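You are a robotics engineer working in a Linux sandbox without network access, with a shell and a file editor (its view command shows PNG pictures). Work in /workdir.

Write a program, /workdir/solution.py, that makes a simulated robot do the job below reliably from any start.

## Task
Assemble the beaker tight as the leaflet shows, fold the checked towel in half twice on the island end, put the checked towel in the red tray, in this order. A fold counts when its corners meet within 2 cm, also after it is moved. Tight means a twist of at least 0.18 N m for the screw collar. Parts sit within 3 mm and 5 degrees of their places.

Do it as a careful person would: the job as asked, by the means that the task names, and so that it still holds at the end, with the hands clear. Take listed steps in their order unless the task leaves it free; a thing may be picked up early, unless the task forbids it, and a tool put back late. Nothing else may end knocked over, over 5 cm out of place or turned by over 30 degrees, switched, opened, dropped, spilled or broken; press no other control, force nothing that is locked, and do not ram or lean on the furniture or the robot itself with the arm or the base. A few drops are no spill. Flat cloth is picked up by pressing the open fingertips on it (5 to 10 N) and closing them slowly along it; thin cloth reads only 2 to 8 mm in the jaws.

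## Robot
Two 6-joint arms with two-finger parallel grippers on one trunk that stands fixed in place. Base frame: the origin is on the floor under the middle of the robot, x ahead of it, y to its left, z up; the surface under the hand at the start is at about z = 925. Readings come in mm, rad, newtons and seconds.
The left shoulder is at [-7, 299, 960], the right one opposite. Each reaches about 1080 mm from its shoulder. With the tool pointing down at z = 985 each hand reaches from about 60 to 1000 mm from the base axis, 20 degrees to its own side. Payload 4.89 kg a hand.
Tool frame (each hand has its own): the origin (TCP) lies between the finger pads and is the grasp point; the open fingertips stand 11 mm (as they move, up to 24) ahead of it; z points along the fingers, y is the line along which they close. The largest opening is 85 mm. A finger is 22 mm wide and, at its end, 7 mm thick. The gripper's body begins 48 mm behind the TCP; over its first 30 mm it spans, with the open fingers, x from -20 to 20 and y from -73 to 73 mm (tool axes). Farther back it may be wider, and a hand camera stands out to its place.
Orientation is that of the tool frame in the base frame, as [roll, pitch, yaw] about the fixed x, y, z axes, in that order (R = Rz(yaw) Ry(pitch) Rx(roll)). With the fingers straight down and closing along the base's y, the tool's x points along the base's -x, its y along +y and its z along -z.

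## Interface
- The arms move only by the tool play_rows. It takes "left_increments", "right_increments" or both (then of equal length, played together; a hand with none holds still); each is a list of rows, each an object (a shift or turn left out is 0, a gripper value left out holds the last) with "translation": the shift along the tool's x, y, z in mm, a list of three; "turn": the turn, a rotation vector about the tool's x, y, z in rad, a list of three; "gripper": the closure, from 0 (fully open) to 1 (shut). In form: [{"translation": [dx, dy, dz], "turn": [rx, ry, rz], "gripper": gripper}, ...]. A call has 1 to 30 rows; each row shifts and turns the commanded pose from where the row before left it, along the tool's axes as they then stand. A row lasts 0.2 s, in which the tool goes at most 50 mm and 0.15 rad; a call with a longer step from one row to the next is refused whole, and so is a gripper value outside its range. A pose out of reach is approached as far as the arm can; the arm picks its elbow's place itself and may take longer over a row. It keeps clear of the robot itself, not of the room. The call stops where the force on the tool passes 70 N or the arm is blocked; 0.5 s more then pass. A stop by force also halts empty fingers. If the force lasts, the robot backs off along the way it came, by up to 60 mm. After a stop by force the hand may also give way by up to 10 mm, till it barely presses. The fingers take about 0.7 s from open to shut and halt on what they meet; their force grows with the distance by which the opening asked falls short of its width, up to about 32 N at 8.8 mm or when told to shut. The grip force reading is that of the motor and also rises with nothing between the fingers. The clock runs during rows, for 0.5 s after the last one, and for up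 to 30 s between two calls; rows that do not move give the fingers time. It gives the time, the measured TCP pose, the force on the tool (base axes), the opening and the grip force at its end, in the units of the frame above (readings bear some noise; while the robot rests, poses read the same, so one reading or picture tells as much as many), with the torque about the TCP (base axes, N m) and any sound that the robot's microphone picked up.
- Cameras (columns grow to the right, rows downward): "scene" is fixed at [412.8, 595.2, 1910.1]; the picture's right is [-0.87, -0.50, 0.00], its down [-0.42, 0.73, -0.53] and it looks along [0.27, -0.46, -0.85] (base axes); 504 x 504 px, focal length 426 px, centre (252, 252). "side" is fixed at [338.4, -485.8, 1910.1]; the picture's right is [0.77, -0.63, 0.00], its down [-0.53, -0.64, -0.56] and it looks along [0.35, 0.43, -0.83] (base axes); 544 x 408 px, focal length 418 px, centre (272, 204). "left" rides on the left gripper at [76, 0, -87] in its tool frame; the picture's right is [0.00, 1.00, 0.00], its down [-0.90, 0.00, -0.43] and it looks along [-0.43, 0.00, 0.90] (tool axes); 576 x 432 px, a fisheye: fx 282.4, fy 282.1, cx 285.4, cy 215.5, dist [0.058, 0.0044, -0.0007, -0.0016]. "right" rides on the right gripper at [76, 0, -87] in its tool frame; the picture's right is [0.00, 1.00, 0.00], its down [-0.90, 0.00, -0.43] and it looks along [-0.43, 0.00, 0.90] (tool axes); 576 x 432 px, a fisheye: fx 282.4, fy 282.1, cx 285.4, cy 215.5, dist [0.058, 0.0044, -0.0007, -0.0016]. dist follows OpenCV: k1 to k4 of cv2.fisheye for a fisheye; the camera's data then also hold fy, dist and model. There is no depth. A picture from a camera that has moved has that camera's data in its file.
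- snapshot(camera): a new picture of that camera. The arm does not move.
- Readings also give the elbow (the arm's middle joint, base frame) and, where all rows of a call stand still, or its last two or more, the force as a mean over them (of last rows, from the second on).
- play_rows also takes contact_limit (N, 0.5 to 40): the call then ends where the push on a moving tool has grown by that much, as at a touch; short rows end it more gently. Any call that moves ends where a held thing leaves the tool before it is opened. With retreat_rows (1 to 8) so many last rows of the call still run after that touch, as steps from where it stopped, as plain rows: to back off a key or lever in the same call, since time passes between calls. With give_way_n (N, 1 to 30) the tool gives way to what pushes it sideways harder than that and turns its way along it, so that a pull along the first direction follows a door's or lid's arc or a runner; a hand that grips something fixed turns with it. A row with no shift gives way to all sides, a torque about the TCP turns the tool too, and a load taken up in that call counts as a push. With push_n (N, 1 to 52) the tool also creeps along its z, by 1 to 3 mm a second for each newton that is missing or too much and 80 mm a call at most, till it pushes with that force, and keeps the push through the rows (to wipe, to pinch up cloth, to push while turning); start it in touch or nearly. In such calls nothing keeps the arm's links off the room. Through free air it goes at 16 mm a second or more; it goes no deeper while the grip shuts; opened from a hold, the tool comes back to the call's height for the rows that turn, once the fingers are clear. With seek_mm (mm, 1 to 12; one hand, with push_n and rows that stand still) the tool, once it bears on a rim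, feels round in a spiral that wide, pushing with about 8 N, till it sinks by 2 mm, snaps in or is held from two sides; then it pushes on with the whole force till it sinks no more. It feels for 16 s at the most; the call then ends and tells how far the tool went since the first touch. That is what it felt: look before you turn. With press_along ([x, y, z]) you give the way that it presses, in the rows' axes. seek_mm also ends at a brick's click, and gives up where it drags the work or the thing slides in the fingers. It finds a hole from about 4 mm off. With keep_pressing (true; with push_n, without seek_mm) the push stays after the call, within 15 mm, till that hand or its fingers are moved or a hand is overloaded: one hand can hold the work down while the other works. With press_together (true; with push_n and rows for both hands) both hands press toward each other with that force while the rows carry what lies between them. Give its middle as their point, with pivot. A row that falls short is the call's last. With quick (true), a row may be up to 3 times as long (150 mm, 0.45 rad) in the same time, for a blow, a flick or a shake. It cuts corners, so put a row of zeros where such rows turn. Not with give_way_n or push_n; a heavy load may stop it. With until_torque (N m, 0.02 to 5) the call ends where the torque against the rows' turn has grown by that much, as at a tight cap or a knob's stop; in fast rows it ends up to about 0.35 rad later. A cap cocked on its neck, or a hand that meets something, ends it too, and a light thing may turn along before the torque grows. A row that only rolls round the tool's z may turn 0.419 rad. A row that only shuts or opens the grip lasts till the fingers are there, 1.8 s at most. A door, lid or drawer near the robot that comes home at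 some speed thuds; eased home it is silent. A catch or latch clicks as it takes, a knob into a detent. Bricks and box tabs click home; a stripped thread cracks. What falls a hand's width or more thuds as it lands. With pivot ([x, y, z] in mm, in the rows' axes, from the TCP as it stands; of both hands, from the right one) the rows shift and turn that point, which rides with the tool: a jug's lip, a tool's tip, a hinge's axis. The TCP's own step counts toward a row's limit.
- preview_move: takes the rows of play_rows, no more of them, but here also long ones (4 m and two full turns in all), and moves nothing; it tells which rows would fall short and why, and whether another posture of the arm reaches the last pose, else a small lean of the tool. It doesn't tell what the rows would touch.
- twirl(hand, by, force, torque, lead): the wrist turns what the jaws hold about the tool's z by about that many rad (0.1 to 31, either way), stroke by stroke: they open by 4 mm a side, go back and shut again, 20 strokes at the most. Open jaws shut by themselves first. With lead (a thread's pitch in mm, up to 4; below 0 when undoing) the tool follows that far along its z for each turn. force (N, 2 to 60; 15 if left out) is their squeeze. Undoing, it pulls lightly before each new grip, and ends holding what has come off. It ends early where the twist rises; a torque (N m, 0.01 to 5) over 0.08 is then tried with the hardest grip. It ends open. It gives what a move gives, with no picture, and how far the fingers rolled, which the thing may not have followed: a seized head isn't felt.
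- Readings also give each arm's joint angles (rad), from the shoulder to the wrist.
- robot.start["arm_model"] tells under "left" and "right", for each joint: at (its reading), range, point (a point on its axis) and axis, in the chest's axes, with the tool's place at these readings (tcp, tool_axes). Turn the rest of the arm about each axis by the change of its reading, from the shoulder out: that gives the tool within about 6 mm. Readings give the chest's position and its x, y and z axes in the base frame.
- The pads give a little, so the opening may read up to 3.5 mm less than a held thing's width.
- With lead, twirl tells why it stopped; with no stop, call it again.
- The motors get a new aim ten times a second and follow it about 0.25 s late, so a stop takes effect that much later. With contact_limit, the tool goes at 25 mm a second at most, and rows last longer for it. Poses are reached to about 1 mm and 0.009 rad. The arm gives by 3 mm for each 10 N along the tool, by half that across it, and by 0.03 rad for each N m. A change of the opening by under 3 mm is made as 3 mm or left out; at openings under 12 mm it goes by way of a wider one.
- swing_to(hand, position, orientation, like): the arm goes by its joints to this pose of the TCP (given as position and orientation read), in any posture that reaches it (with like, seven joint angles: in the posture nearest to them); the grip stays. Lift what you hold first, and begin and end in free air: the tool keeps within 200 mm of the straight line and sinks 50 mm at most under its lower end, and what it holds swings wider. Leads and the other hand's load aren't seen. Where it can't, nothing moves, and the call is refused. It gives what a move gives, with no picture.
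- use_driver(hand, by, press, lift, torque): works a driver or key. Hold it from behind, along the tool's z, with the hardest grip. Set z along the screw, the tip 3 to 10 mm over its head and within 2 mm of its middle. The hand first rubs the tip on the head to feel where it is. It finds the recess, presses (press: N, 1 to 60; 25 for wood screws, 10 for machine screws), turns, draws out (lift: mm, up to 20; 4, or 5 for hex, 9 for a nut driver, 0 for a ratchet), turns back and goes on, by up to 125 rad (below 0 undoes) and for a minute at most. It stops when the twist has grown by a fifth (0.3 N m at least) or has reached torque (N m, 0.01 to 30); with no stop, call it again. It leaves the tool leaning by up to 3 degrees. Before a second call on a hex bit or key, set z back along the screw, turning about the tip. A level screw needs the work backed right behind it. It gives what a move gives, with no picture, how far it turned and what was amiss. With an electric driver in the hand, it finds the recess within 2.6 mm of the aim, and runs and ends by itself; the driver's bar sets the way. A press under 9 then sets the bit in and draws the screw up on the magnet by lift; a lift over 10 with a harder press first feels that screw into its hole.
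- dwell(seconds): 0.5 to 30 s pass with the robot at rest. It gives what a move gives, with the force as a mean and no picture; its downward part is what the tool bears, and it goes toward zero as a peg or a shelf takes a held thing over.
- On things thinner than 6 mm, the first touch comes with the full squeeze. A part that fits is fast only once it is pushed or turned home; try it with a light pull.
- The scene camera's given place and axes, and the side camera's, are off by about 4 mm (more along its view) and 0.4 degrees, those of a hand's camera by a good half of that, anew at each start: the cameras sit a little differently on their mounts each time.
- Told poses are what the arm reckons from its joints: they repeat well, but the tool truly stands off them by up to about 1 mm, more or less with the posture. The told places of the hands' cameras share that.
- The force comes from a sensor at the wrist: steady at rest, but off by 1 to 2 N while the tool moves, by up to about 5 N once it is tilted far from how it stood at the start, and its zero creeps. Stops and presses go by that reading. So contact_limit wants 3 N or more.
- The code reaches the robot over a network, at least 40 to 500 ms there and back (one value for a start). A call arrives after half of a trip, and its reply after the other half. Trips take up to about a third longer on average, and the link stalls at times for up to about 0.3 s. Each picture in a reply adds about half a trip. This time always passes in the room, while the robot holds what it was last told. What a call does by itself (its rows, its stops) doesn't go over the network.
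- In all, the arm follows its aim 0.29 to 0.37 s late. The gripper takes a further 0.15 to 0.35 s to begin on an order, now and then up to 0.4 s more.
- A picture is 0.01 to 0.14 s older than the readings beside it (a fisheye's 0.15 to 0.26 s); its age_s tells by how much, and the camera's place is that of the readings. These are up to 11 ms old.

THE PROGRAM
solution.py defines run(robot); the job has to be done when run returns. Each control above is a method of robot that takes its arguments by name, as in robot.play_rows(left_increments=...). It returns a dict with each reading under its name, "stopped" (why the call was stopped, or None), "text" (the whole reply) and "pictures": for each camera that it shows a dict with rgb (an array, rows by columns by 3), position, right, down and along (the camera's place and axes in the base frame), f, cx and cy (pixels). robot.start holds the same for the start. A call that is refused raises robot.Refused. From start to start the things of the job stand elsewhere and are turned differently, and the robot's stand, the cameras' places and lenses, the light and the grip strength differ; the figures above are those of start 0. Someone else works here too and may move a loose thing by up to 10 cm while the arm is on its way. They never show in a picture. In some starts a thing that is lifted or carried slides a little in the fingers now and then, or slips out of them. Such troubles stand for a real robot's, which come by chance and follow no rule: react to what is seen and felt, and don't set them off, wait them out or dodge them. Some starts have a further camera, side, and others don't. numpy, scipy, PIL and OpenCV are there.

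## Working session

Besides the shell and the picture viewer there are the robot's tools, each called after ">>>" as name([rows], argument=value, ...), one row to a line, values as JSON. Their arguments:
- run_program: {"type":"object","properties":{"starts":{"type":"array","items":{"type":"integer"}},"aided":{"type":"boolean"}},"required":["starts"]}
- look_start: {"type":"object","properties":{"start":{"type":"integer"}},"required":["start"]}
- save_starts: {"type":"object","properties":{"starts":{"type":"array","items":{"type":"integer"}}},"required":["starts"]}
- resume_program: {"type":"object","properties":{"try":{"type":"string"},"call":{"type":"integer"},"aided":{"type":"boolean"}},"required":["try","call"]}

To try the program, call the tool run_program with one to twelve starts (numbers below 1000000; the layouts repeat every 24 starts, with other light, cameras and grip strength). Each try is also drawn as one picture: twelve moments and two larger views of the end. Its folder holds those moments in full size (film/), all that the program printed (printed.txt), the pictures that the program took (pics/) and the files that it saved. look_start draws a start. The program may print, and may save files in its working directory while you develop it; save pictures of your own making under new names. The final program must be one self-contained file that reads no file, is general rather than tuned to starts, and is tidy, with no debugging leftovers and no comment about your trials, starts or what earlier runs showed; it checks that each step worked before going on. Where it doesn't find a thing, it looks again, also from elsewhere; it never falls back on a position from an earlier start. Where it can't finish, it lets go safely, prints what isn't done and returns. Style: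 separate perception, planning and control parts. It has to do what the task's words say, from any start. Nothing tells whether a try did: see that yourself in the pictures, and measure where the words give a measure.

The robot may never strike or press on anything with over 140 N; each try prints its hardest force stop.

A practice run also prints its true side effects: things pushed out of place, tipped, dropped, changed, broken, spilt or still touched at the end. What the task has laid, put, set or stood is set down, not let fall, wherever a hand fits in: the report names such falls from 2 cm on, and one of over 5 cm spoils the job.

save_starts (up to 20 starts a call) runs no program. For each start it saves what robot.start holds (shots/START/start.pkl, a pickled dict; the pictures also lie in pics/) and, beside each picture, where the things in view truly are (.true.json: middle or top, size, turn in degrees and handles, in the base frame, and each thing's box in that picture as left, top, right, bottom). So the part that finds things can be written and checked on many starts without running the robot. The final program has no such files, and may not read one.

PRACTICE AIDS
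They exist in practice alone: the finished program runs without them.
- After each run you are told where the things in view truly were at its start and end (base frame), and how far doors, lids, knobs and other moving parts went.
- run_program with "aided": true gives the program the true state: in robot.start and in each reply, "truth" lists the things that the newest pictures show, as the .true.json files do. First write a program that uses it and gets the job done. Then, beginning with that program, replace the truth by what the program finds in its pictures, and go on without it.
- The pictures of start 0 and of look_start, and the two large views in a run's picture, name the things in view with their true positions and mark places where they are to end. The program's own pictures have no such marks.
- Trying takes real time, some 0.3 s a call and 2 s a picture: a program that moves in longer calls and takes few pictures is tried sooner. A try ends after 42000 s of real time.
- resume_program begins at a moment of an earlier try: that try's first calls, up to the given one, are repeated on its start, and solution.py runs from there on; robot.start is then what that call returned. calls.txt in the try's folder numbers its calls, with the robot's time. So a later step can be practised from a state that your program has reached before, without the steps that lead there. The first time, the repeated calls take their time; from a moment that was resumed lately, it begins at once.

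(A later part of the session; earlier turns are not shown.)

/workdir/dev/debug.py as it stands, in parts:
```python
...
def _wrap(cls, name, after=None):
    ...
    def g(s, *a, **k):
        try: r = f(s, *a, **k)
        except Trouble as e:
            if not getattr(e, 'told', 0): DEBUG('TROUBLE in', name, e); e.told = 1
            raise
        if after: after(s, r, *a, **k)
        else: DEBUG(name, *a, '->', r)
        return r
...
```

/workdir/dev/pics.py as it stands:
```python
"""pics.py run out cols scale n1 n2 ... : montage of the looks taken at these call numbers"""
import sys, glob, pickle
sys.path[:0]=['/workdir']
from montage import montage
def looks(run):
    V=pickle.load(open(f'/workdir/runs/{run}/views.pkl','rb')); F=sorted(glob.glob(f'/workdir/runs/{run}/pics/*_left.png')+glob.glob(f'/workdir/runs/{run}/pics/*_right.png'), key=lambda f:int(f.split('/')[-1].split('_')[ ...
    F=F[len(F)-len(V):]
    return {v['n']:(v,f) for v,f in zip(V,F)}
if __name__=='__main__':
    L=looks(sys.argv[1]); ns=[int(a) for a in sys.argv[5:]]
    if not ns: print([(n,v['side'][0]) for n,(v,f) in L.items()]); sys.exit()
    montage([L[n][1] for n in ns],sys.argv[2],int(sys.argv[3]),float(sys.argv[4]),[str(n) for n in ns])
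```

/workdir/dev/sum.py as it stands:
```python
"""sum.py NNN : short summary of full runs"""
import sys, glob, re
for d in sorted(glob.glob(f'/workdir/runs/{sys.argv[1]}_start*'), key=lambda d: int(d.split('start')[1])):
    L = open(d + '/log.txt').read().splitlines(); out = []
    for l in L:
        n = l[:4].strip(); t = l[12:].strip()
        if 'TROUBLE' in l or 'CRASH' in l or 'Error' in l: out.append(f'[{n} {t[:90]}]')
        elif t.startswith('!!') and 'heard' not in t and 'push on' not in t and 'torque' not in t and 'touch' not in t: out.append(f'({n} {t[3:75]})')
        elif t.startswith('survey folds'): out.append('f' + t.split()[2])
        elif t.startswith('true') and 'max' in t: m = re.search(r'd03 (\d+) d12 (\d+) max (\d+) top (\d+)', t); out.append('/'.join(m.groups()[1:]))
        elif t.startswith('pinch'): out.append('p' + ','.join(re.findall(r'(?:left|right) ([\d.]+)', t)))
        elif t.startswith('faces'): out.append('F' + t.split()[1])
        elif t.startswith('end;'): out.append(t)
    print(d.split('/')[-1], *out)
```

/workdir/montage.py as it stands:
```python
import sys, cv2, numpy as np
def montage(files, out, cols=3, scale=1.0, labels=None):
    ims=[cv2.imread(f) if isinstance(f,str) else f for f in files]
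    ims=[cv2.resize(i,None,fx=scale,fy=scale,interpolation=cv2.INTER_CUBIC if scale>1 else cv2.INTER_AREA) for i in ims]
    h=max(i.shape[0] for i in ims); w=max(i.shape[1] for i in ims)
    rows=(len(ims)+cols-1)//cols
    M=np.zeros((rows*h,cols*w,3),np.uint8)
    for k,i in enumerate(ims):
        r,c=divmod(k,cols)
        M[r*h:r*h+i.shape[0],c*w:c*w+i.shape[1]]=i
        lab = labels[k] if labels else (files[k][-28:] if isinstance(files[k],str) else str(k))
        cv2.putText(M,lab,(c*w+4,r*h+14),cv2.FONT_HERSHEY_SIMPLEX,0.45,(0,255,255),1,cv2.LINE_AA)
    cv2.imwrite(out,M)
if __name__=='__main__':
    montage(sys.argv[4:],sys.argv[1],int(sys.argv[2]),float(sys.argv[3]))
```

>>> run_program(starts=[62,63,64,65,66,67,68,69,70,71,100,104], aided=true)

```text
start 62: the program ran to its end; ended at 894 s after 489 calls; force stops 0; side effects: none; picture: runs/080_start62/film.png
truly, at the start (base frame, mm): beaker cup middle [561.0, -316.0, 990.0], turned -51.0 degrees; handle ring middle [828.0, -230.0, 959.0], turned -75.0 degrees; spout middle [690.0, -292.0, 957.0], turned -50.0 degrees; screw collar middle [571.0, -426.0, 948.0], turned -73.0 degrees; spout cover middle [683.0, -409.0, 959.0], turned 60.0 degrees; checked towel middle [700.0, 13.0, 926.0], its own corners [[551.0, 217.0, 926.0], [550.0, -194.0, 926.0], [850.0, -194.0, 926.0], [848.0, 217.0, 926.0]], 100% lying open; island end top [640.0, -113.0, 925.0], turned -90.0 degrees; tray top [581.0, 348.0, 929.0], turned -87.0 degrees
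truly, at the end (base frame, mm): beaker cup middle [433.0, -462.0, 978.0], turned -48.0 degrees; handle ring middle [433.0, -463.0, 993.0], turned -177.0 degrees; spout middle [433.0, -462.0, 1044.0], turned -50.0 degrees; screw collar middle [433.0, -462.0, 1030.0], turned 107.0 degrees; spout cover middle [433.0, -462.0, 1056.0], turned 60.0 degrees; checked towel middle [583.0, 368.0, 945.0], its own corners [[660.0, 394.0, 930.0], [615.0, 401.0, 930.0], [522.0, 530.0, 888.0], [648.0, 321.0, 934.0]], 27% lying open; island end top [640.0, -113.0, 925.0], turned -90.0 degrees; tray top [590.0, 351.0, 929.0], turned -88.0 degrees; red tray middle [590.0, 351.0, 942.0], turned -88.0 degrees
Not done: the towel is not folded twice and in the tray (the towel lies crumpled).

start 63: the program ran to its end; ended at 1031 s after 482 calls; force stops 0; side effects: none; picture: runs/080_start63/film.png
truly, at the start (base frame, mm): beaker cup middle [677.0, -374.0, 990.0], turned -51.0 degrees; handle ring middle [872.0, -432.0, 941.0], turned -87.0 degrees; spout middle [860.0, -302.0, 951.0], turned -96.0 degrees; screw collar middle [560.0, -458.0, 948.0], turned 105.0 degrees; spout cover middle [695.0, -466.0, 959.0], turned 135.0 degrees; checked towel middle [730.0, -34.0, 926.0], its own corners [[600.0, 184.0, 926.0], [562.0, -226.0, 926.0], [861.0, -253.0, 926.0], [896.0, 157.0, 926.0]], 100% lying open; island end top [640.0, -162.0, 925.0], turned -90.0 degrees; tray top [725.0, 301.0, 929.0], turned -94.0 degrees
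truly, at the end (base frame, mm): beaker cup middle [412.0, -491.0, 978.0], turned -53.0 degrees; handle ring middle [412.0, -491.0, 993.0], turned -2.0 degrees; spout middle [412.0, -491.0, 1044.0], turned -101.0 degrees; screw collar middle [412.0, -491.0, 1030.0], turned -78.0 degrees; spout cover middle [412.0, -491.0, 1056.0], turned 135.0 degrees; checked towel middle [712.0, 311.0, 932.0], its own corners [[621.0, 384.0, 932.0], [619.0, 386.0, 933.0], [620.0, 385.0, 935.0], [621.0, 386.0, 930.0]], 26% lying open; island end top [640.0, -162.0, 925.0], turned -90.0 degrees; tray top [725.0, 301.0, 929.0], turned -94.0 degrees; red tray middle [725.0, 301.0, 942.0], turned -94.0 degrees; beaker leaflet middle [1007.0, 178.0, 1058.0], turned -90.0 degrees; drying board middle [690.0, -374.0, 957.0], turned -90.0 degrees; orange t-shirt middle [661.0, -639.0, 955.0], its own corners (two of the hem, then the upper outer ends) [[629.0, -650.0, 934.0], [655.0, -657.0, 926.0], [719.0, -725.0, 926.0], [634.0, -539.0, 927.0]], the middle of its top edge [705.0, -622.0, 927.0], 21% lying open

start 64: the program ran to its end; ended at 1010 s after 436 calls; force stops 0; side effects: none; picture: runs/080_start64/film.png
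truly, at the start (base frame, mm): beaker cup middle [675.0, -226.0, 990.0], turned -78.0 degrees; handle ring middle [955.0, -295.0, 945.0], turned 106.0 degrees; spout middle [792.0, -205.0, 957.0], turned 160.0 degrees; screw collar middle [660.0, -339.0, 948.0], turned -67.0 degrees; spout cover middle [812.0, -310.0, 959.0], turned 106.0 degrees; checked towel middle [768.0, 71.0, 926.0], its own corners [[618.0, 276.0, 926.0], [619.0, -136.0, 926.0], [919.0, -135.0, 926.0], [916.0, 276.0, 926.0]], 99% lying open; island end top [740.0, -62.0, 925.0], turned -90.0 degrees; tray top [737.0, 411.0, 929.0], turned -92.0 degrees; drying board middle [789.0, -299.0, 957.0], turned -87.0 degrees
truly, at the end (base frame, mm): beaker cup middle [532.0, -427.0, 978.0], turned -80.0 degrees; handle ring middle [532.0, -427.0, 993.0], turned -2.0 degrees; spout middle [531.0, -428.0, 1044.0], turned 155.0 degrees; screw collar middle [532.0, -427.0, 1030.0], turned 88.0 degrees; spout cover middle [532.0, -427.0, 1056.0], turned 106.0 degrees; checked towel middle [731.0, 422.0, 932.0], its own corners [[639.0, 496.0, 931.0], [637.0, 494.0, 932.0], [642.0, 495.0, 940.0], [640.0, 499.0, 930.0]], 26% lying open; island end top [740.0, -62.0, 925.0], turned -90.0 degrees; tray top [737.0, 411.0, 929.0], turned -92.0 degrees; red tray middle [737.0, 411.0, 942.0], turned -92.0 degrees
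truly, parts that move: island top drawer slides from 0 (shut) to 428 (open) mm: 0 at the start, 0 to 0 on the way, 0 at the end; island second drawer slides from 0 (shut) to 428 (open) mm: 0 at the start, 0 to 0 on the way, 0 at the end

start 65: the program ran to its end; ended at 791 s after 408 calls; force stops 0; side effects: none; picture: runs/080_start65/film.png
truly, at the start (base frame, mm): beaker cup middle [759.0, -458.0, 990.0], turned 101.0 degrees; handle ring middle [819.0, -325.0, 958.0], turned -74.0 degrees; spout middle [576.0, -348.0, 957.0], turned 150.0 degrees; screw collar middle [586.0, -490.0, 948.0], turned 76.0 degrees; spout cover middle [676.0, -326.0, 959.0], turned 110.0 degrees; checked towel middle [700.0, -37.0, 926.0], its own corners [[551.0, 168.0, 926.0], [550.0, -244.0, 926.0], [850.0, -244.0, 926.0], [848.0, 167.0, 926.0]], 100% lying open; island end top [640.0, -162.0, 925.0], turned -90.0 degrees; tray top [658.0, 308.0, 929.0], turned -89.0 degrees
truly, at the end (base frame, mm): beaker cup middle [413.0, -499.0, 978.0], turned 67.0 degrees; handle ring middle [413.0, -499.0, 993.0], turned 168.0 degrees; spout middle [413.0, -500.0, 1044.0], turned 136.0 degrees; screw collar middle [413.0, -499.0, 1030.0], turned -118.0 degrees; spout cover middle [413.0, -499.0, 1056.0], turned 110.0 degrees; checked towel middle [645.0, 317.0, 932.0], its own corners [[550.0, 388.0, 932.0], [548.0, 387.0, 933.0], [550.0, 384.0, 935.0], [550.0, 390.0, 930.0]], 27% lying open; island end top [640.0, -162.0, 925.0], turned -90.0 degrees; tray top [658.0, 308.0, 929.0], turned -89.0 degrees; red tray middle [658.0, 308.0, 942.0], turned -89.0 degrees; drying board middle [687.0, -395.0, 957.0], turned -97.0 degrees; beaker leaflet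 middle [987.0, 188.0, 1058.0], turned -87.0 degrees; orange t-shirt middle [661.0, -639.0, 955.0], its own corners (two of the hem, then the upper outer ends) [[629.0, -650.0, 934.0], [655.0, -657.0, 926.0], [719.0, -725.0, 926.0], [634.0, -539.0, 927.0]], the middle of its top edge [705.0, -622.0, 927.0], 21% lying open
truly, parts that move: island top drawer slides from 0 (shut) to 428 (open) mm: 0 at the start, 0 to 0 on the way, 0 at the end; island second drawer slides from 0 (shut) to 428 (open) mm: 0 at the start, 0 to 0 on the way, 0 at the end

start 66: the program ran to its end; ended at 2459 s after 1270 calls; force stops 0; side effects: du ring on the floor; picture: runs/080_start66/film.png
truly, at the start (base frame, mm): beaker cup middle [608.0, -342.0, 990.0], turned -35.0 degrees; handle ring middle [791.0, -292.0, 946.0], turned 63.0 degrees; spout middle [693.0, -397.0, 957.0], turned 102.0 degrees; screw collar middle [599.0, -433.0, 946.0], turned -97.0 degrees; spout cover middle [782.0, -466.0, 959.0], turned 118.0 degrees; checked towel middle [750.0, -87.0, 926.0], its own corners [[601.0, 118.0, 926.0], [600.0, -294.0, 926.0], [900.0, -294.0, 926.0], [898.0, 117.0, 926.0]], 100% lying open; island end top [690.0, -212.0, 925.0], turned -90.0 degrees; tray top [756.0, 248.0, 929.0], turned -94.0 degrees
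truly, at the end (base frame, mm): beaker cup middle [498.0, -555.0, 978.0], turned -35.0 degrees; handle ring middle [-361.0, -241.0, 16.0], turned -24.0 degrees; spout middle [693.0, -397.0, 957.0], turned 102.0 degrees; screw collar middle [599.0, -433.0, 946.0], turned -97.0 degrees; spout cover middle [782.0, -466.0, 959.0], turned 118.0 degrees; checked towel middle [740.0, 259.0, 932.0], its own corners [[648.0, 334.0, 932.0], [648.0, 333.0, 933.0], [649.0, 331.0, 938.0], [649.0, 336.0, 930.0]], 26% lying open; island end top [690.0, -212.0, 925.0], turned -90.0 degrees; tray top [756.0, 248.0, 929.0], turned -94.0 degrees; red tray middle [756.0, 248.0, 942.0], turned -94.0 degrees; beaker leaflet middle [1037.0, 152.0, 1058.0], turned -86.0 degrees
truly, parts that move: island top drawer slides from 0 (shut) to 428 (open) mm: 0 at the start, 0 to 0 on the way, 0 at the end; island second drawer slides from 0 (shut) to 428 (open) mm: 0 at the start, 0 to 0 on the way, 0 at the end
Not done: the beaker is not assembled (the handle ring is not to be found).

start 67: the program ran to its end; ended at 2162 s after 968 calls; force stops 0; side effects: none; picture: runs/080_start67/film.png
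truly, at the start (base frame, mm): beaker cup middle [699.0, -302.0, 990.0], turned -170.0 degrees; handle ring middle [919.0, -282.0, 958.0], turned -53.0 degrees; spout middle [776.0, -316.0, 957.0], turned -7.0 degrees; screw collar middle [587.0, -419.0, 944.0], turned -117.0 degrees; spout cover middle [793.0, -401.0, 959.0], turned 107.0 degrees; checked towel middle [713.0, 23.0, 926.0], its own corners [[563.0, 228.0, 926.0], [564.0, -184.0, 926.0], [864.0, -183.0, 926.0], [861.0, 228.0, 926.0]], 100% lying open; island end top [690.0, -112.0, 925.0], turned -90.0 degrees; tray top [725.0, 353.0, 929.0], turned -83.0 degrees
truly, at the end (base frame, mm): beaker cup middle [468.0, -494.0, 978.0], turned -171.0 degrees; handle ring middle [468.0, -494.0, 993.0], turned 175.0 degrees; spout middle [468.0, -494.0, 1044.0], turned -16.0 degrees; screw collar middle [468.0, -494.0, 1030.0], turned -161.0 degrees; spout cover middle [468.0, -494.0, 1056.0], turned 107.0 degrees; checked towel middle [713.0, 360.0, 932.0], its own corners [[607.0, 413.0, 931.0], [608.0, 417.0, 932.0], [609.0, 415.0, 939.0], [607.0, 415.0, 930.0]], 26% lying open; island end top [690.0, -112.0, 925.0], turned -90.0 degrees; tray top [725.0, 353.0, 929.0], turned -83.0 degrees; red tray middle [725.0, 353.0, 942.0], turned -83.0 degrees; beaker leaflet middle [1027.0, 232.0, 1058.0], turned -88.0 degrees; orange t-shirt middle [710.0, -588.0, 954.0], its own corners (two of the hem, then the upper outer ends) [[679.0, -600.0, 933.0], [705.0, -607.0, 926.0], [769.0, -675.0, 926.0], [683.0, -489.0, 927.0]], the middle of its top edge [755.0, -572.0, 927.0], 21% lying open
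truly, parts that move: dining end stool seat turns from 0 (shut) to 360 (open) degrees: -0 at the start, -0 to -0 on the way, -0 at the end; island top drawer slides from 0 (shut) to 428 (open) mm: 0 at the start, 0 to 0 on the way, 0 at the end; island second drawer slides from 0 (shut) to 428 (open) mm: 0 at the start, 0 to 0 on the way, 0 at the end

start 68: the program ran to its end; ended at 776 s after 422 calls; force stops 0; side effects: none; picture: runs/080_start68/film.png
truly, at the start (base frame, mm): beaker cup middle [599.0, -288.0, 990.0], turned 98.0 degrees; handle ring middle [852.0, -294.0, 958.0], turned 163.0 degrees; spout middle [700.0, -322.0, 957.0], turned -175.0 degrees; screw collar middle [592.0, -370.0, 948.0], turned -15.0 degrees; spout cover middle [717.0, -444.0, 959.0], turned -160.0 degrees; checked towel middle [736.0, 24.0, 926.0], its own corners [[588.0, 230.0, 926.0], [584.0, -181.0, 926.0], [884.0, -184.0, 926.0], [886.0, 228.0, 926.0]], 100% lying open; island end top [690.0, -112.0, 925.0], turned -90.0 degrees; tray top [773.0, 347.0, 929.0], turned -94.0 degrees
truly, at the end (base frame, mm): beaker cup middle [438.0, -442.0, 978.0], turned 108.0 degrees; handle ring middle [438.0, -442.0, 993.0], turned 1.0 degrees; spout middle [438.0, -442.0, 1044.0], turned -178.0 degrees; screw collar middle [438.0, -442.0, 1030.0], turned 158.0 degrees; spout cover middle [438.0, -442.0, 1056.0], turned 176.0 degrees; checked towel middle [758.0, 357.0, 932.0], its own corners [[667.0, 433.0, 931.0], [666.0, 433.0, 933.0], [667.0, 430.0, 936.0], [669.0, 434.0, 930.0]], 26% lying open; island end top [690.0, -112.0, 925.0], turned -90.0 degrees; tray top [773.0, 347.0, 929.0], turned -94.0 degrees; red tray middle [773.0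, 347.0, 942.0], turned -94.0 degrees; beaker leaflet middle [1068.0, 260.0, 1058.0], turned -95.0 degrees; drying board middle [714.0, -343.0, 957.0], turned -97.0 degrees; orange t-shirt middle [711.0, -589.0, 955.0], its own corners (two of the hem, then the upper outer ends) [[679.0, -600.0, 934.0], [705.0, -607.0, 926.0], [769.0, -675.0, 926.0], [684.0, -489.0, 927.0]], the middle of its top edge [755.0, -572.0, 927.0], 21% lying open
truly, parts that move: island top drawer slides from 0 (shut) to 428 (open) mm: 0 at the start, 0 to 0 on the way, 0 at the end; island second drawer slides from 0 (shut) to 428 (open) mm: 0 at the start, 0 to 0 on the way, 0 at the end

start 69: the program ran to its end; ended at 777 s after 409 calls; force stops 0; side effects: none; picture: runs/080_start69/film.png
truly, at the start (base frame, mm): beaker cup middle [618.0, -287.0, 990.0], turned -164.0 degrees; handle ring middle [834.0, -228.0, 959.0], turned 88.0 degrees; spout middle [724.0, -227.0, 957.0], turned 52.0 degrees; screw collar middle [646.0, -369.0, 948.0], turned 89.0 degrees; spout cover middle [753.0, -416.0, 959.0], turned -136.0 degrees; checked towel middle [700.0, 13.0, 926.0], its own corners [[551.0, 217.0, 926.0], [550.0, -194.0, 926.0], [850.0, -194.0, 926.0], [848.0, 217.0, 926.0]], 100% lying open; island end top [640.0, -113.0, 925.0], turned -90.0 degrees; tray top [718.0, 330.0, 929.0], turned -91.0 degrees
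truly, at the end (base frame, mm): beaker cup middle [441.0, -430.0, 978.0], turned -179.0 degrees; handle ring middle [441.0, -430.0, 993.0], turned -14.0 degrees; spout middle [440.0, -431.0, 1044.0], turned 33.0 degrees; screw collar middle [441.0, -430.0, 1030.0], turned -130.0 degrees; spout cover middle [441.0, -430.0, 1056.0], turned -136.0 degrees; checked towel middle [704.0, 341.0, 932.0], its own corners [[607.0, 420.0, 932.0], [613.0, 410.0, 933.0], [622.0, 409.0, 940.0], [606.0, 422.0, 930.0]], 27% lying open; island end top [640.0, -113.0, 925.0], turned -90.0 degrees; tray top [718.0, 330.0, 929.0], turned -91.0 degrees; red tray middle [718.0, 330.0, 942.0], turned -91.0 degrees; beaker leaflet middle [997.0, 256.0, 1058.0], turned -93.0 degrees; orange t-shirt middle [661.0, -589.0, 955.0], its own corners (two of the hem, then the upper outer ends) [[629.0, -600.0, 934.0], [655.0, -607.0, 926.0], [719.0, -675.0, 926.0], [634.0, -489.0, 927.0]], the middle of its top edge [705.0, -572.0, 927.0], 21% lying open; drying board middle [709.0, -321.0, 957.0], turned -94.0 degrees

start 70: the program ran to its end; ended at 963 s after 507 calls; force stops 0; side effects: none; picture: runs/080_start70/film.png
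truly, at the start (base frame, mm): beaker cup middle [691.0, -332.0, 990.0], turned -86.0 degrees; handle ring middle [868.0, -489.0, 964.0], turned 11.0 degrees; spout middle [791.0, -357.0, 957.0], turned 84.0 degrees; screw collar middle [642.0, -473.0, 948.0], turned -128.0 degrees; spout cover middle [743.0, -434.0, 959.0], turned 180.0 degrees; checked towel middle [759.0, -33.0, 926.0], its own corners [[627.0, 184.0, 926.0], [592.0, -226.0, 926.0], [890.0, -252.0, 926.0], [924.0, 158.0, 926.0]], 100% lying open; island end top [740.0, -162.0, 925.0], turned -90.0 degrees; tray top [771.0, 304.0, 929.0], turned -83.0 degrees
truly, at the end (base frame, mm): beaker cup middle [512.0, -529.0, 978.0], turned -82.0 degrees; handle ring middle [512.0, -529.0, 993.0], turned 176.0 degrees; spout middle [512.0, -529.0, 1044.0], turned 77.0 degrees; screw collar middle [512.0, -529.0, 1030.0], turned 47.0 degrees; spout cover middle [512.0, -529.0, 1056.0], turned 179.0 degrees; checked towel middle [752.0, 314.0, 932.0], its own corners [[652.0, 380.0, 931.0], [650.0, 376.0, 932.0], [655.0, 374.0, 940.0], [654.0, 381.0, 930.0]], 27% lying open; island end top [740.0, -162.0, 925.0], turned -90.0 degrees; tray top [771.0, 307.0, 929.0], turned -84.0 degrees; red tray middle [771.0, 307.0, 942.0], turned -84.0 degrees; beaker leaflet middle [1091.0, 186.0, 1058.0], turned -90.0 degrees
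truly, parts that move: island top drawer slides from 0 (shut) to 428 (open) mm: 0 at the start, 0 to 0 on the way, 0 at the end; island second drawer slides from 0 (shut) to 428 (open) mm: 0 at the start, 0 to 0 on the way, 0 at the end

start 71: the program ran to its end; ended at 903 s after 485 calls; force stops 0; side effects: none; picture: runs/080_start71/film.png
truly, at the start (base frame, mm): beaker cup middle [727.0, -328.0, 990.0], turned -98.0 degrees; handle ring middle [904.0, -487.0, 958.0], turned 93.0 degrees; spout middle [874.0, -331.0, 957.0], turned 99.0 degrees; screw collar middle [629.0, -436.0, 948.0], turned -55.0 degrees; spout cover middle [774.0, -453.0, 959.0], turned 32.0 degrees; checked towel middle [750.0, -87.0, 926.0], its own corners [[601.0, 118.0, 926.0], [600.0, -294.0, 926.0], [900.0, -294.0, 926.0], [898.0, 117.0, 926.0]], 100% lying open; island end top [690.0, -212.0, 925.0], turned -90.0 degrees; tray top [754.0, 248.0, 929.0], turned -95.0 degrees
truly, at the end (base frame, mm): beaker cup middle [478.0, -527.0, 978.0], turned -107.0 degrees; handle ring middle [478.0, -527.0, 993.0], turned -3.0 degrees; spout middle [478.0, -527.0, 1044.0], turned 94.0 degrees; screw collar middle [478.0, -527.0, 1030.0], turned 106.0 degrees; spout cover middle [478.0, -527.0, 1056.0], turned 39.0 degrees; checked towel middle [737.0, 254.0, 932.0], its own corners [[646.0, 330.0, 932.0], [646.0, 329.0, 933.0], [647.0, 327.0, 936.0], [645.0, 331.0, 930.0]], 26% lying open; island end top [690.0, -212.0, 925.0], turned -90.0 degrees; tray top [754.0, 248.0, 929.0], turned -95.0 degrees; red tray middle [754.0, 248.0, 942.0], turned -95.0 degrees; beaker leaflet middle [1044.0, 137.0, 1058.0], turned -85.0 degrees
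truly, parts that move: cordless lamp button slides from 0 (shut) to 3 (open) mm: -0 at the start, -0 to -0 on the way, -0 at the end; island top drawer slides from 0 (shut) to 428 (open) mm: 0 at the start, 0 to 0 on the way, 0 at the end; island second drawer slides from 0 (shut) to 428 (open) mm: 0 at the start, 0 to 0 on the way, 0 at the end

start 100: the program ran to its end; ended at 1175 s after 621 calls; force stops 0; side effects: none; picture: runs/080_start100/film.png
truly, at the start (base frame, mm): beaker cup middle [638.0, -254.0, 990.0], turned 75.0 degrees; handle ring middle [885.0, -362.0, 958.0], turned -5.0 degrees; spout middle [751.0, -206.0, 957.0], turned 46.0 degrees; screw collar middle [625.0, -342.0, 948.0], turned 136.0 degrees; spout cover middle [748.0, -347.0, 959.0], turned -147.0 degrees; checked towel middle [737.0, 69.0, 926.0], its own corners [[602.0, 284.0, 926.0], [573.0, -127.0, 926.0], [872.0, -148.0, 926.0], [899.0, 263.0, 926.0]], 100% lying open; island end top [690.0, -62.0, 925.0], turned -90.0 degrees; tray top [709.0, 400.0, 929.0], turned -98.0 degrees
truly, at the end (base frame, mm): beaker cup middle [484.0, -377.0, 978.0], turned 73.0 degrees; handle ring middle [484.0, -377.0, 993.0], turned 6.0 degrees; spout middle [484.0, -377.0, 1044.0], turned 51.0 degrees; screw collar middle [484.0, -377.0, 1030.0], turned -45.0 degrees; spout cover middle [484.0, -377.0, 1056.0], turned -144.0 degrees; checked towel middle [697.0, 413.0, 932.0], its own corners [[609.0, 491.0, 932.0], [610.0, 493.0, 933.0], [610.0, 492.0, 938.0], [610.0, 492.0, 930.0]], 26% lying open; island end top [690.0, -62.0, 925.0], turned -90.0 degrees; tray top [709.0, 400.0, 929.0], turned -98.0 degrees; red tray middle [709.0, 400.0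, 942.0], turned -98.0 degrees; beaker leaflet middle [1028.0, 285.0, 1058.0], turned -92.0 degrees; orange t-shirt middle [711.0, -539.0, 955.0], its own corners (two of the hem, then the upper outer ends) [[679.0, -550.0, 934.0], [705.0, -557.0, 926.0], [769.0, -625.0, 926.0], [684.0, -439.0, 927.0]], the middle of its top edge [755.0, -522.0, 927.0], 21% lying open
truly, parts that move: island top drawer slides from 0 (shut) to 428 (open) mm: 0 at the start, 0 to 0 on the way, 0 at the end; island second drawer slides from 0 (shut) to 428 (open) mm: 0 at the start, 0 to 0 on the way, 0 at the end

start 104: the program ran to its end; ended at 1014 s after 472 calls; force stops 0; side effects: none; picture: runs/080_start104/film.png
truly, at the start (base frame, mm): beaker cup middle [671.0, -261.0, 990.0], turned -177.0 degrees; handle ring middle [888.0, -186.0, 942.0], turned 158.0 degrees; spout middle [772.0, -281.0, 957.0], turned -79.0 degrees; screw collar middle [670.0, -353.0, 948.0], turned -114.0 degrees; spout cover middle [778.0, -432.0, 959.0], turned 139.0 degrees; checked towel middle [800.0, 13.0, 926.0], its own corners [[651.0, 217.0, 926.0], [650.0, -194.0, 926.0], [950.0, -194.0, 926.0], [948.0, 217.0, 926.0]], 100% lying open; island end top [740.0, -113.0, 925.0], turned -90.0 degrees; tray top [718.0, 354.0, 929.0], turned -89.0 degrees; drying board middle [773.0, -337.0, 957.0], turned -79.0 degrees
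truly, at the end (base frame, mm): beaker cup middle [534.0, -488.0, 978.0], turned -141.0 degrees; handle ring middle [534.0, -489.0, 993.0], turned -2.0 degrees; spout middle [534.0, -489.0, 1044.0], turned -86.0 degrees; screw collar middle [534.0, -488.0, 1030.0], turned 41.0 degrees; spout cover middle [534.0, -488.0, 1056.0], turned 139.0 degrees; checked towel middle [707.0, 354.0, 932.0], its own corners [[613.0, 429.0, 932.0], [614.0, 426.0, 933.0], [618.0, 426.0, 941.0], [612.0, 431.0, 930.0]], 26% lying open; island end top [740.0, -113.0, 925.0], turned -90.0 degrees; tray top [718.0, 354.0, 929.0], turned -89.0 degrees; red tray middle [718.0, 354.0, 942.0], turned -89.0 degrees
```

```bash
cd /workdir
python dev/sum.py 080 | sed 's/the held thing le[a-z ;]*/LEFT/g; s/TROUBLE in //g; s/(right hand)//g; s/stopped in row//g' | cut -c1-900; awk '$1>=60 && $1<=135' runs/080_start66/log.txt | cut -c1-170 | head -30
```

```text
080_start62 f0 300/508/939 p3.20,3.50 f1 13/419/937 p7.20 f2 7/9/940 (365  3 (left hand): LEFT) F6.40 f2 177/251/989 [485 survey the towel lies crumpled] end; real s 1476.22
080_start63 f0 300/509/939 p3.20,3.50 f1 13/418/937 p6.80 f2 4/9/942 F7.20 f2 2/5/946 end; real s 1535.61
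080_start64 f0 300/509/938 p3.60,3.60 f1 13/417/937 p7.20 f2 5/8/941 (399  3 (left hand): LEFT) F5.20 f2 9/11/945 end; real s 1454.22
080_start65 f0 300/509/939 p3.80,3.10 f1 11/416/936 p5.90 f2 5/7/942 F5.20 f2 4/8/945 end; real s 1206.42
080_start66 (98  7 : LEFT) [98 fit a move was stopped:  7 : LEFT] [100 fetch the handle ring has slipped] [174 fetch the handle ring is not to be found] [248 fetch the handle ring is not to be found] [322 fetch the handle ring is not to be found] [396 fetch the handle ring is not to be found] [470 fetch the handle ring is not to be found] [544 fetch the handle ring is not to be found] [618 fetch the handle ring is not to be found] [692 fetch the handle ring is not to be found] [767 fetch the handle ring is not to be found] [841 fetch the handle ring is not to be found] [916 fetch the handle ring is not to be found] [991 fetch the handle ring is not to be found] [1066 fetch the handle ring is not to be found] [1140 fetch the handle ring is not to be found] f0 300/509/939 p3.70,4.10 f1 10/417/935 p7.10 f2 5/8/943 F6.80 f2 5/9/946 end; real s 2545.29
080_start67 (37  6 : LEFT) [37 put_down a move was stopped:  6 : LEFT] [39 fetch the cup has slipped] [206 fit a move was stopped:  10 : LEFT] [208 fetch the screw collar has slipped] [350 put_down a move was stopped:  8 : LEFT] [500 fetch the screw collar cannot be taken as it lies] [649 fetch the screw collar cannot be taken as it lies] [677 put_down a move was stopped:  8 : LEFT] f0 300/509/939 p3.60,2.40 f1 11/419/935 p5.60 f2 5/9/941 (931  3 (left hand): LEFT) F6.40 f2 7/9/946 end; real s 2595.06
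080_start68 f0 300/509/939 p3.50,2.90 f1 10/420/935 p6.40 f2 5/8/941 F6.40 f2 4/7/946 end; real s 1200.48
080_start69 f0 300/508/939 p4.50,3.60 f1 11/419/936 p8.10 f2 16/23/942 (372  3 (left hand): LEFT) F7.20 f2 11/23/947 end; real s 1194.33
080_start70 [29 take the fingers have missed the cup] [113 take the fingers have missed the handle ring] [137 take the handle ring has slipped] f0 299/509/939 p3.60,4.50 f1 13/418/937 p6.70 f2 6/9/941 F4.80 f2 10/12/945 end; real s 1389.31
080_start71 (38  7 : LEFT) [38 put_down a move was stopped:  7 : LEFT] (41  10 : LEFT) [45 fetch the cup has slipped] [123 take the fingers have missed the handle ring] f0 300/509/939 p3.10,3.70 f1 12/417/939 p6.10 f2 13/15/943 (448  3 (left hand): LEFT) F6.80 f2 4/7/945 end; real s 1332.91
080_start100 [114 fit the handle ring does not go onto the cup] [164 take the fingers have missed the handle ring] [188 take the handle ring has slipped] [282 take the fingers have missed the spout] f0 300/509/938 p3.30,3.50 f1 14/417/939 p7.70 f2 10/12/943 (596  17 (left hand): LEFT) F4.40 f2 5/8/944 end; real s 1634.43
080_start104 [31 take the fingers have missed the cup] [127 fit the cup keeps moving] f0 300/508/939 p3.60,3.60 f1 11/419/935 p7.60 f2 9/10/940 F6.80 f2 9/13/945 end; real s 1458.15
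  67  119.9   held handle ring 0.66 moved [ 0.1  0.7 -0.1] [-1.9 -0.6 -0.2] err [ 0.   1.  -1.3] truetilt 64
  67  119.9 take handle ring opening 8.80 lean 28.44 Fz 0.70
  70  125.8   held handle ring 0.61 moved [-0.3  0.   0.7] [ 0.3 -0.2 -0.7] err [ 0.1  1.2 -0.9] truetilt 67
  74  131.8   lowered -0.38
  76  135.2   released; Fz 1.70
  76  135.2 put down [ 463.1 -304.   955.8] tilt 64
  83  146.6   follow handle ring [ 465.1 -311.   953.2] tilt 59 0.80 0.80 err [ 0.3 -0.2 -1.9] truetilt 58
  83  146.6   search handle ring [ 465.1 -311.1  953.1] tilt 59 0.80 0.80 err [ 0.3 -0.2 -1.9] truetilt 58
  89  163.1   support handle ring 0.61 err [ 0.4 -0.4  0.2] truetilt 58
  97  173.3   held handle ring 0.57 moved [0.1 0.1 1.2] [ 0.6 -0.8  0.7] err [ 1.8 -0.7 -0.6] truetilt 59
  97  173.3 take handle ring opening 8.80 lean 58.48 Fz -0.40
  98  173.3   !! stopped in row 7 (right hand): the held thing left the tool; the commanded pose is now the
  98  175.8 TROUBLE in fit a move was stopped: stopped in row 7 (right hand): the held thing left the tool; the commanded pose is now the measured one
  99  175.8   !!  heard: thud, thud
 100  176.8   held handle ring 0.00 moved [ 0.  0. -0.] [ 0.  0. -0.] err [ 736.5  -32.2 1026.6] truetilt 124
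 100  176.8 TROUBLE in fetch the handle ring has slipped
 107  190.1   follow handle ring [ 457.7 -327.2  974.1] tilt 0 0.00 0.00 err [818.7 -86.2 931.1] truetilt 58
 107  190.1   search handle ring None 0.00 None 
 116  205.3   search handle ring None 0.00 None 
 125  220.8   search handle ring [ 704.7 -629.9  959.1] tilt 53 0.03 0.03 err [1061.  -367.9  926.7] truetilt 58
 135  240.9   search handle ring None 0.00 None 
```

```bash
cd /workdir && cat dev/src/d2_towel.py
```

```text
class Folder:
    """Folds the towel and lays it in the tray."""

    # The least and the most that the fingers read with so many layers properly pinched.
    READINGS = {1: (0.8, 9.5), 2: (3.8, 9.5)}

    def __init__(self, rig, scene):
        self.rig, self.scene = rig, scene
        self.around = np.array([720.0, 50, TABLE])
        self.loose_way = X + Y
        self.edge = None

    def finish(self):
        """Look at the towel and do the step that it calls for, till it lies folded in the tray."""
        steps, margin = {0: self.fold_away, 1: self.fold_across, 2: self.lay_in_tray}, 11
        for _ in range(10):
            towel, tray = self.survey(), self.scene.tray
            if towel.folds == 2 and tray.outside(towel.corners).max() < -margin:
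                return
            try:
                if tray.outside(towel.centre) < 0:
                    self.centre_in_tray(towel)
                    margin = 2
                else:
                    steps[towel.folds](towel)
            except Trouble:
                self.put_back()
        raise Trouble('the towel does not get folded and into the tray')

    def go(self, hand, goal, step=45.0):
        if hand.pose.p[2] < TABLE + 110:
            hand.rise(TABLE + 120 - hand.pose.p[2])
        hand.go(goal, self.scene.obstacles(), step=step, least=TABLE + 120)

    def park(self, hand):
        self.go(hand, Pose(at_height(hand.arm.points[0] + 340 * X, 1230), pointing_down()))

    def stand_clear(self):
        for hand in (self.rig.left, self.rig.right):
            if hand.pose.p[2] < TABLE + 250:
                self.park(hand)

    def look_at(self, target):
        """Look down on a place with the nearer hand, once the other one is out of its way."""
        hand, other = sorted((self.rig.left, self.rig.right), key=lambda one: norm(one.arm.points[0] - target))
        goal = looking_at(at_height(target, TABLE), 0, 400, hand.mount, hand.arm, 0.2, 0.36)
        if abs(other.pose.p[1] - goal.p[1]) < 300 or (other.pose.p - goal.p)[1] * other.arm.points[0][1] < 0:
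            self.park(other)
        self.go(hand, goal)
        return hand.look()

    def survey(self):
        """Look from above, from elsewhere if need be, and give the towel's outline; the tray is noted too."""
        for shift in (0 * X, -120 * X, 100 * X, 200 * Y, -200 * Y):
            middle = np.clip(self.around + shift, [450, -250, 0], [820, 300, TABLE])
            views = [self.look_at(middle + aside * Y) for aside in (-170, 170)]
            self.scene.tray = find_tray(views) or self.scene.tray
            towel = find_towel(views)
            if towel and self.scene.tray and self.scene.tray.outside(towel.centre) < 0:
                towel = find_towel([self.look_at(self.scene.tray.centre)], rises=[11])
            if towel:
                self.around = towel.centre
                if towel.whole and towel.folds is not None and self.scene.tray:
                    return towel
        raise Trouble('the towel lies crumpled' if towel and towel.whole else 'the towel or the tray is not to be seen')

    def carry(self, ways, step, readings=(0.8, 20)):
        """Take hands with cloth in them through lists of poses; their fingers have to read within these bounds."""
        if not self.rig.follow(ways, step) or not all(readings[0] < hand.opening < readings[1] for hand in ways):
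            raise Trouble('the fingers do not hold the towel well')

    def pinch(self, pinches):
        """Press the open fingertips on the towel's edge, and slowly close the outer one toward the inner one."""
        rig = self.rig
        for hand, pinch in pinches.items():
            hand.set_opening(pinch.opening)
            self.go(hand, pinch.astride(100))
        rig.follow({hand: [pinch.astride(35)] for hand, pinch in pinches.items()}, 20)
        for hand, pinch in pinches.items():
            seen = find_corner([hand.look()], pinch.corner, (pinch.inward, pinch.along), (110, 130))
            if seen is None:
                raise Trouble('the towel is not where it was')
            pinch.corner = seen + (pinch.corner - seen) @ pinch.along * pinch.along
        for height in (24, 20):
            rig.follow({hand: [pinch.astride(height)] for hand, pinch in pinches.items()}, 8)
        unloaded = {hand: hand.tipping(pinch.inward) for hand, pinch in pinches.items()}
        rig.follow({hand: [pinch.astride(6 + pinch.thickness)] for hand, pinch in pinches.items()}, 8)
        rig.play({hand: [STILL] * 8 for hand in pinches}, push_n=10)
        self.balance(pinches, unloaded)
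        for _ in range(3):
            if rig.play({hand: self.closing(pinch, hand.opening) for hand, pinch in pinches.items()}, push_n=10):
                break
        rig.set_openings(pinches, 0)

    def balance(self, pinches, unloaded):
        """Lean the hands till both fingertips bear: the inner one on the cloth, the outer one on the island."""
        for _ in range(4):
            excess = {hand: hand.tipping(pinch.inward) - unloaded[hand] + 1 for hand, pinch in pinches.items()}
            if max(map(abs, excess.values())) < 3:
                return
            rows = {}
            for hand, pinch in pinches.items():
                before = pinch.astride(0)
                pinch.thickness += np.clip(0.08 * excess[hand], -0.7, 0.7)
                rows[hand] = rows_along([before, pinch.astride(0)]) + [STILL] * 4
            self.rig.play(rows, push_n=10)

    @staticmethod
    def closing(pinch, opening):
        openings = np.linspace(max(min(opening, pinch.opening), 12), 12, int((pinch.opening - 12) / 3.3) + 1)
        rows = rows_along([pinch.astride(0, width) for width in np.r_[openings, 5]])
        return [dict(row, gripper=closure(width)) for row, width in zip(rows, np.r_[openings[1:], 0])] + [STILL] * 3

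    def let_go(self, strokes):
        """Open the fingers, stroke the end of the cloth out with them, and press it flat."""
        rig = self.rig
        rig.set_openings(strokes, 30)
        rig.follow({hand: [hand.pose.shifted(stroke)] for hand, stroke in strokes.items()}, 8)
        rig.play({hand: [STILL] * 7 for hand in strokes}, push_n=7)
        rig.follow({hand: [hand.pose.shifted(100 * Z)] for hand in strokes}, 15)

    def put_back(self):
        """Lower what the fingers still hold, and open them."""
        for hand in (self.rig.left, self.rig.right):
            if 0.8 < hand.opening < 20:
                hand.move(hand.pose.shifted((TABLE + 40 - hand.pose.p[2]) * Z), step=10, contact_limit=5)
            hand.set_opening(50)
            hand.rise(60)

    def fold(self, pinches, length, drag):
        """Pinch an edge, draw the towel straight, and lay that edge on the opposite one."""
        self.pinch(pinches)
        first = next(iter(pinches.values()))
        inward, run = first.inward, length - first.taken + 2
        low, spread, down = 10 + 12 * first.layers, 4 * (len(pinches) - 1), 4 + 4 * first.layers
        for pinch in pinches.values():
            pinch.corner = pinch.corner - spread * pinch.along
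        for ahead, height in ((-10, low + 6), (-drag, low)):
            try:
                self.carry({hand: [pinch.pose(height, ahead)] for hand, pinch in pinches.items()}, 9,
                           self.READINGS[first.layers])
            except Trouble:
                self.rig.follow({hand: [pinch.pose(down, ahead)] for hand, pinch in pinches.items()}, 8)
                return self.let_go({hand: -pinch.taken * inward for hand, pinch in pinches.items()})
        self.around = self.around + (length / 4 - drag) * inward
        self.carry({hand: [pinch.pose(height, ahead - drag) for ahead, height in rising(run)]
                    for hand, pinch in pinches.items()}, 12)
        views, ends = [hand.look() for hand in pinches], {}
        for hand, pinch in pinches.items():
            start = pinch.point - drag * inward
            supposed = start + run * inward - pinch.inset * pinch.along
            seen = find_corner(views, supposed, (-inward, pinch.along), (run / 2 - 40, 140))
            end = (supposed if seen is None else seen) + pinch.inset * pinch.along
            ends[hand] = end - (length + 2 - (end - start) @ inward) * inward
        self.carry({hand: [tips_at(ends[hand] + ahead * inward, height, inward, pinch.side)
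                           for ahead, height in landing(run, down)] for hand, pinch in pinches.items()}, 9)
        self.let_go({hand: (pinch.taken + 11) * inward - 1.5 * spread * pinch.along for hand, pinch in pinches.items()})

    def fold_away(self, towel):
        """The first fold: the near edge onto the far one, after the towel is drawn out from beside the board."""
        inward, corners = towel.forward, towel.corners
        pinches = {self.rig.right: Pinch(corners[0], inward, towel.leftward, 18, -1, 46, 1),
                   self.rig.left: Pinch(corners[3], inward, -towel.leftward, 18, 1, 46, 1)}
        beside = (corners[1] - self.scene.board.corners[3]) @ inward
        drag = np.clip(min(beside + 15, corners[[0, 3], 0].min() - 270), 50, 300)
        self.fold(pinches, towel.size[0], drag)

    def fold_across(self, towel):
        """The second fold: the right end onto the left one, after that is drawn clear of the tray."""
        corners = towel.corners
        hand, other = sorted((self.rig.left, self.rig.right),
                             key=lambda one: norm((corners - one.arm.points[0])[:, :2]).max())
        self.park(other)
        pinch = Pinch(corners[1], towel.leftward, -towel.forward, towel.size[0] / 2 - 5, 1, 50, 2)
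        self.loose_way = corners[2] - towel.centre - towel.size[1] / 4 * towel.leftward
        self.fold({hand: pinch}, towel.size[1], 70)

    def pat(self, corner, middle):
        """Press the layers at a corner of the folded towel onto each other."""
        hand, place = self.rig.left, corner + 34 * unit(at_height(middle - corner, 0))
        tool = Pose(at_height(place, TABLE + 16 + tip_ahead(28)), pointing_down())
        hand.set_opening(28)
        self.go(hand, tool.shifted(40 * Z))
        hand.move(tool, step=8)
        hand.press(7, 8)
        hand.rise(100)

    def locate_edge(self):
        """Look at the island's edge from two places; what lies below the top shifts between them."""
        hand, views = self.rig.left, []
        for x, z in ((440, 1200), (540, 1070), (400, 1100), (600, 1180)):
            self.go(hand, Pose(np.array([x, 0.0, z]), pointing_down(np.pi / 2)))
            views.append(hand.look())
            self.edge = len(views) > 1 and find_edge(views[-2:])
            if self.edge:
                return
        raise Trouble('the edge of the island is not to be seen')

    def slide(self, poses):
        """Press the open fingertips on the folded towel, and move it over the top with them."""
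        hand = self.rig.left
        hand.set_opening(WIDEST)
        self.go(hand, poses[0].shifted(130 * Z))
        hand.move(poses[0].shifted(45 * Z), step=25)
        hand.move(poses[0].shifted(15 * Z), step=10)
        hand.play([STILL] * 9, push_n=7)
        hand.play(rows_along(poses) + [STILL] * 2, push_n=7)
        hand.rise(130)

    def bring_to_edge(self, towel):
        """Slide the folded towel till its four corners stand out over the island's edge, and give their place."""
        hand, centre, corner = self.rig.left, towel.centre, towel.corner_toward(self.loose_way)
        hand.set_opening(WIDEST)
        if not self.edge:
            self.locate_edge()
        for _ in range(6):
            turn = rotvec(turn_onto(corner - centre, -X))[2]
            poses = sliding(centre, edge_place(centre, self.edge), turn)
            if abs(turn) > 0.5:
                self.go(hand, poses[0].shifted(130 * Z))
            view = hand.look()
            towel = find_towel([view], rises=[8])
            if not towel or towel.folds != 2:
                break
            centre, corner = towel.centre, towel.corner_toward(self.loose_way)
            edge = find_edge([view])
            self.edge = edge if edge and abs(edge - self.edge) < 8 else self.edge
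            self.around, self.loose_way = centre, corner - centre
            turn, goal = rotvec(turn_onto(corner - centre, -X))[2], edge_place(centre, self.edge)
            if abs(turn) < 0.15 and abs(self.edge - corner[0] - OVERHANG) < 6 and abs(goal[1] - centre[1]) < 15:
                return corner
            self.slide(sliding(centre, goal, turn))
            centre, corner, self.loose_way = goal, goal - STACK_DIAGONAL / 2 * X, -X
            self.around = centre
            self.go(hand, Pose(goal + [-30, -40, 170], pointing_down(np.pi / 2)))
        raise Trouble('the towel does not come to the edge')

    def take_by_faces(self, corner):
        """Raise the lower fingertip under the corners, and close the upper one on them. Gives the place of the hold."""
        hand, pitch = self.rig.left, Transfer.LIFTING[0][2]
        hold = np.array([self.edge - 3, corner[1], TABLE + 2])
        before, under = (by_faces(hold + offset, 0, pitch, WIDEST) for offset in ([-62, 0, -32], [0, 0, -44]))
        hand.set_opening(WIDEST)
        self.go(hand, before.shifted(100 * Z))
        hand.move(before, step=15)
        hand.trim(before)
        if hand.move(under, by_faces(hold, 0, pitch, WIDEST), step=5, contact_limit=10):
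            openings = np.r_[np.linspace(WIDEST, 12, 14), 5]
            rows = rows_along([by_faces(hold, 0, pitch, width) for width in openings])
            hand.play([dict(row, gripper=closure(width)) for row, width in zip(rows, openings[1:])] + [STILL] * 3)
            hand.set_opening(0)
            if 3.5 < hand.opening < 10:
                return hold
        hand.set_opening(max(hand.opening, 30))
        hand.move(hand.pose.shifted(-75 * X), step=8)
        raise Trouble('the fingers have missed the corners')

    def lay_in_tray(self, towel):
        """Take the folded towel by its four corners and lay it lengthwise in the tray."""
        hand, scene = self.rig.left, self.scene
        self.park(self.rig.right)
        self.pat(towel.corner_toward(self.loose_way), towel.centre)
        corner = self.bring_to_edge(towel)
        transfer = Transfer(self.take_by_faces(corner), corner)
        lifting = transfer.lifting(hand.arm)
        self.carry({hand: lifting[:1]}, 8)
        self.carry({hand: lifting[1:]}, 14)
        for _ in range(3):
            poses, known = transfer.laying(scene.tray, hand.arm), scene.tray
            hand.travel(poses[0], poses[0].p[2], 18)
            scene.tray = find_tray([hand.look()], -long_axis(known)) or known
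            if norm(scene.tray.centre - known.centre) < 12:
                break
        self.around, self.loose_way = scene.tray.centre, at_height(poses[-1].p - poses[0].p, 0)
        self.carry({hand: poses[1:]}, 10)
        hand.set_opening(16)
        hand.move(backed_off(hand.pose, 45), step=6)
        self.pat(poses[-1](tip_ahead(0) * Z) + transfer.inset * unit(self.loose_way), scene.tray.centre)

    def centre_in_tray(self, towel):
        tray = self.scene.tray
        turn = rotvec(turn_onto(long_axis(towel), long_axis(tray)))[2]
        self.slide(sliding(towel.centre, at_height(tray.centre, towel.centre[2]), turn))
```

```bash
cd /workdir && awk '$1>=340' runs/080_start62/log.txt | cut -c1-230 | head -50; python dev/pics.py 080_start62 x 1 1 | tr -d "'(), " | tail -c 200
```

```text
 340  609.9   tray [288.6 212.2] err [-2.8 -2.3]
 340  609.9 survey folds 2 [[420, -50], [575, -52], [572, 160], [420, 157]] size [153.1 209.5] fill 1.00 stray 0 whole True 7.00
 340  609.9     true [567, 158, 926] [[0, 1, 2], [2, 1, 3], [0, -1, 9]] d03 2 d12 7 max 9 top 940.0
 340  609.9 == CHECK towel
 353  636.2 edge 272.50
 357  648.2   towel 2 [[422, -53], [576, -53], [567, 161], [422, 154]] size [150.2 210.4] fill 1.00 stray 0 whole True
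 365  665.6   !! stopped in row 3 (left hand): the held thing left the tool; the commanded pose is now the 
 365  666.8   slide [496.8  52.4 935.5] [361.    5.  935.5]
 369  671.9   towel 2 [[322, -120], [494, -3], [411, 125], [235, 4]] size [210.5 151.9] fill 1.00 stray 0 whole False
 369  671.9 at edge 273.00 [235.5   3.9 933. ] true [239, 4, 919] [[-2, -1, 2], [-2, 0, 4], [0, 0, 13]] d03 3 d12 9 max 13 top 940.0
 378  698.4 faces 6.40 [ 1.1 -1.2  6.6]
 379  700.0   carry 5.20 [270.4   3.4  26.8]
 380  706.1   carry 5.20 [457.6   4.3 287.9]
 383  712.5   tray [294.  210.5] err [-0.5  0. ]
 385  722.4   carry 6.10 [504.1 395.8  13. ]
 399  749.2   tray None err None
 402  753.2   towel None [[463, 307], [712, 348], [661, 444], [507, 466]] size [204.6 136.9] fill 0.95 stray 49 whole True
 408  763.1   tray None err None
 411  767.5   towel None [[489, 284], [829, 357], [793, 412], [451, 456]] size [346.3 120.9] fill 0.79 stray 53 whole True
 417  775.5   tray None err None
 423  784.5   tray None err None
 429  793.7   tray None err None
 432  797.8   towel 2 [[596, 295], [743, 310], [771, 494], [622, 491]] size [148.5 191.7] fill 0.99 stray 7 whole True
 432  797.8 survey folds 2 [[596, 295], [743, 310], [771, 494], [622, 491]] size [148.5 191.7] fill 0.99 stray 7 whole True 11.00
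 432  797.8     true [659, 331, 936] [[59, 53, -6], [98, 116, -10], [39, 188, -161]] d03 80 d12 177 max 251 top 989.0
 432  797.8 == CHECK towel
 439  818.0   slide [683.2 397.6 935.5] [580.5 348.  935.5]
 446  830.2   tray None err None
 449  834.0   towel None [[475, 437], [610, 216], [702, 328], [526, 534]] size [265.  127.6] fill 0.95 stray 13 whole True
 455  844.1   tray [298.1 212.4] err [-0.4 -0.5]
 458  848.5   towel None [[475, 437], [610, 217], [703, 326], [527, 535]] size [265.2 127.3] fill 0.94 stray 14 whole True
 464  856.9   tray None err None
 467  861.0   towel None [[474, 435], [609, 216], [701, 329], [526, 534]] size [263.6 128.5] fill 0.94 stray 14 whole True
 473  870.0   tray [288.6 210.6] err [ 1.2 -0.5]
 476  874.1   towel None [[474, 435], [611, 215], [701, 330], [528, 536]] size [264.  130.3] fill 0.94 stray 14 whole True
 482  883.5   tray None err None
 485  886.7   towel None [[479, 430], [608, 220], [701, 329], [531, 528]] size [253.4 127.3] fill 0.95 stray 15 whole True
 485  886.7 TROUBLE in survey the towel lies crumpled
 485  886.7 FAILED the towel is not folded twice and in the tray
Traceback (most recent call last):
  File "solution.py", line 2205, in logged
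    try: step()
         ~~~~^^
  File "solution.py", line 1795, in finish
    towel, tray = self.survey(), self.scene.tray
                  ~~~~~~~~~~~^^
  File "solution.py", line 2131, in g
    try: r = f(s, *a, **k)
             ~^^^^^^^^^^^^
  File "solution.py", line 1843, in survey
9r242r257r266r269l272r275l282r284l298r300l308r311l317l328l337r340l350l353l357l369l383l396l399l402l405l408l411l414l417l420l423l426r429l432l443l446l449l452l455l458l461l464l467l470l473l476l479l482l485l]
```

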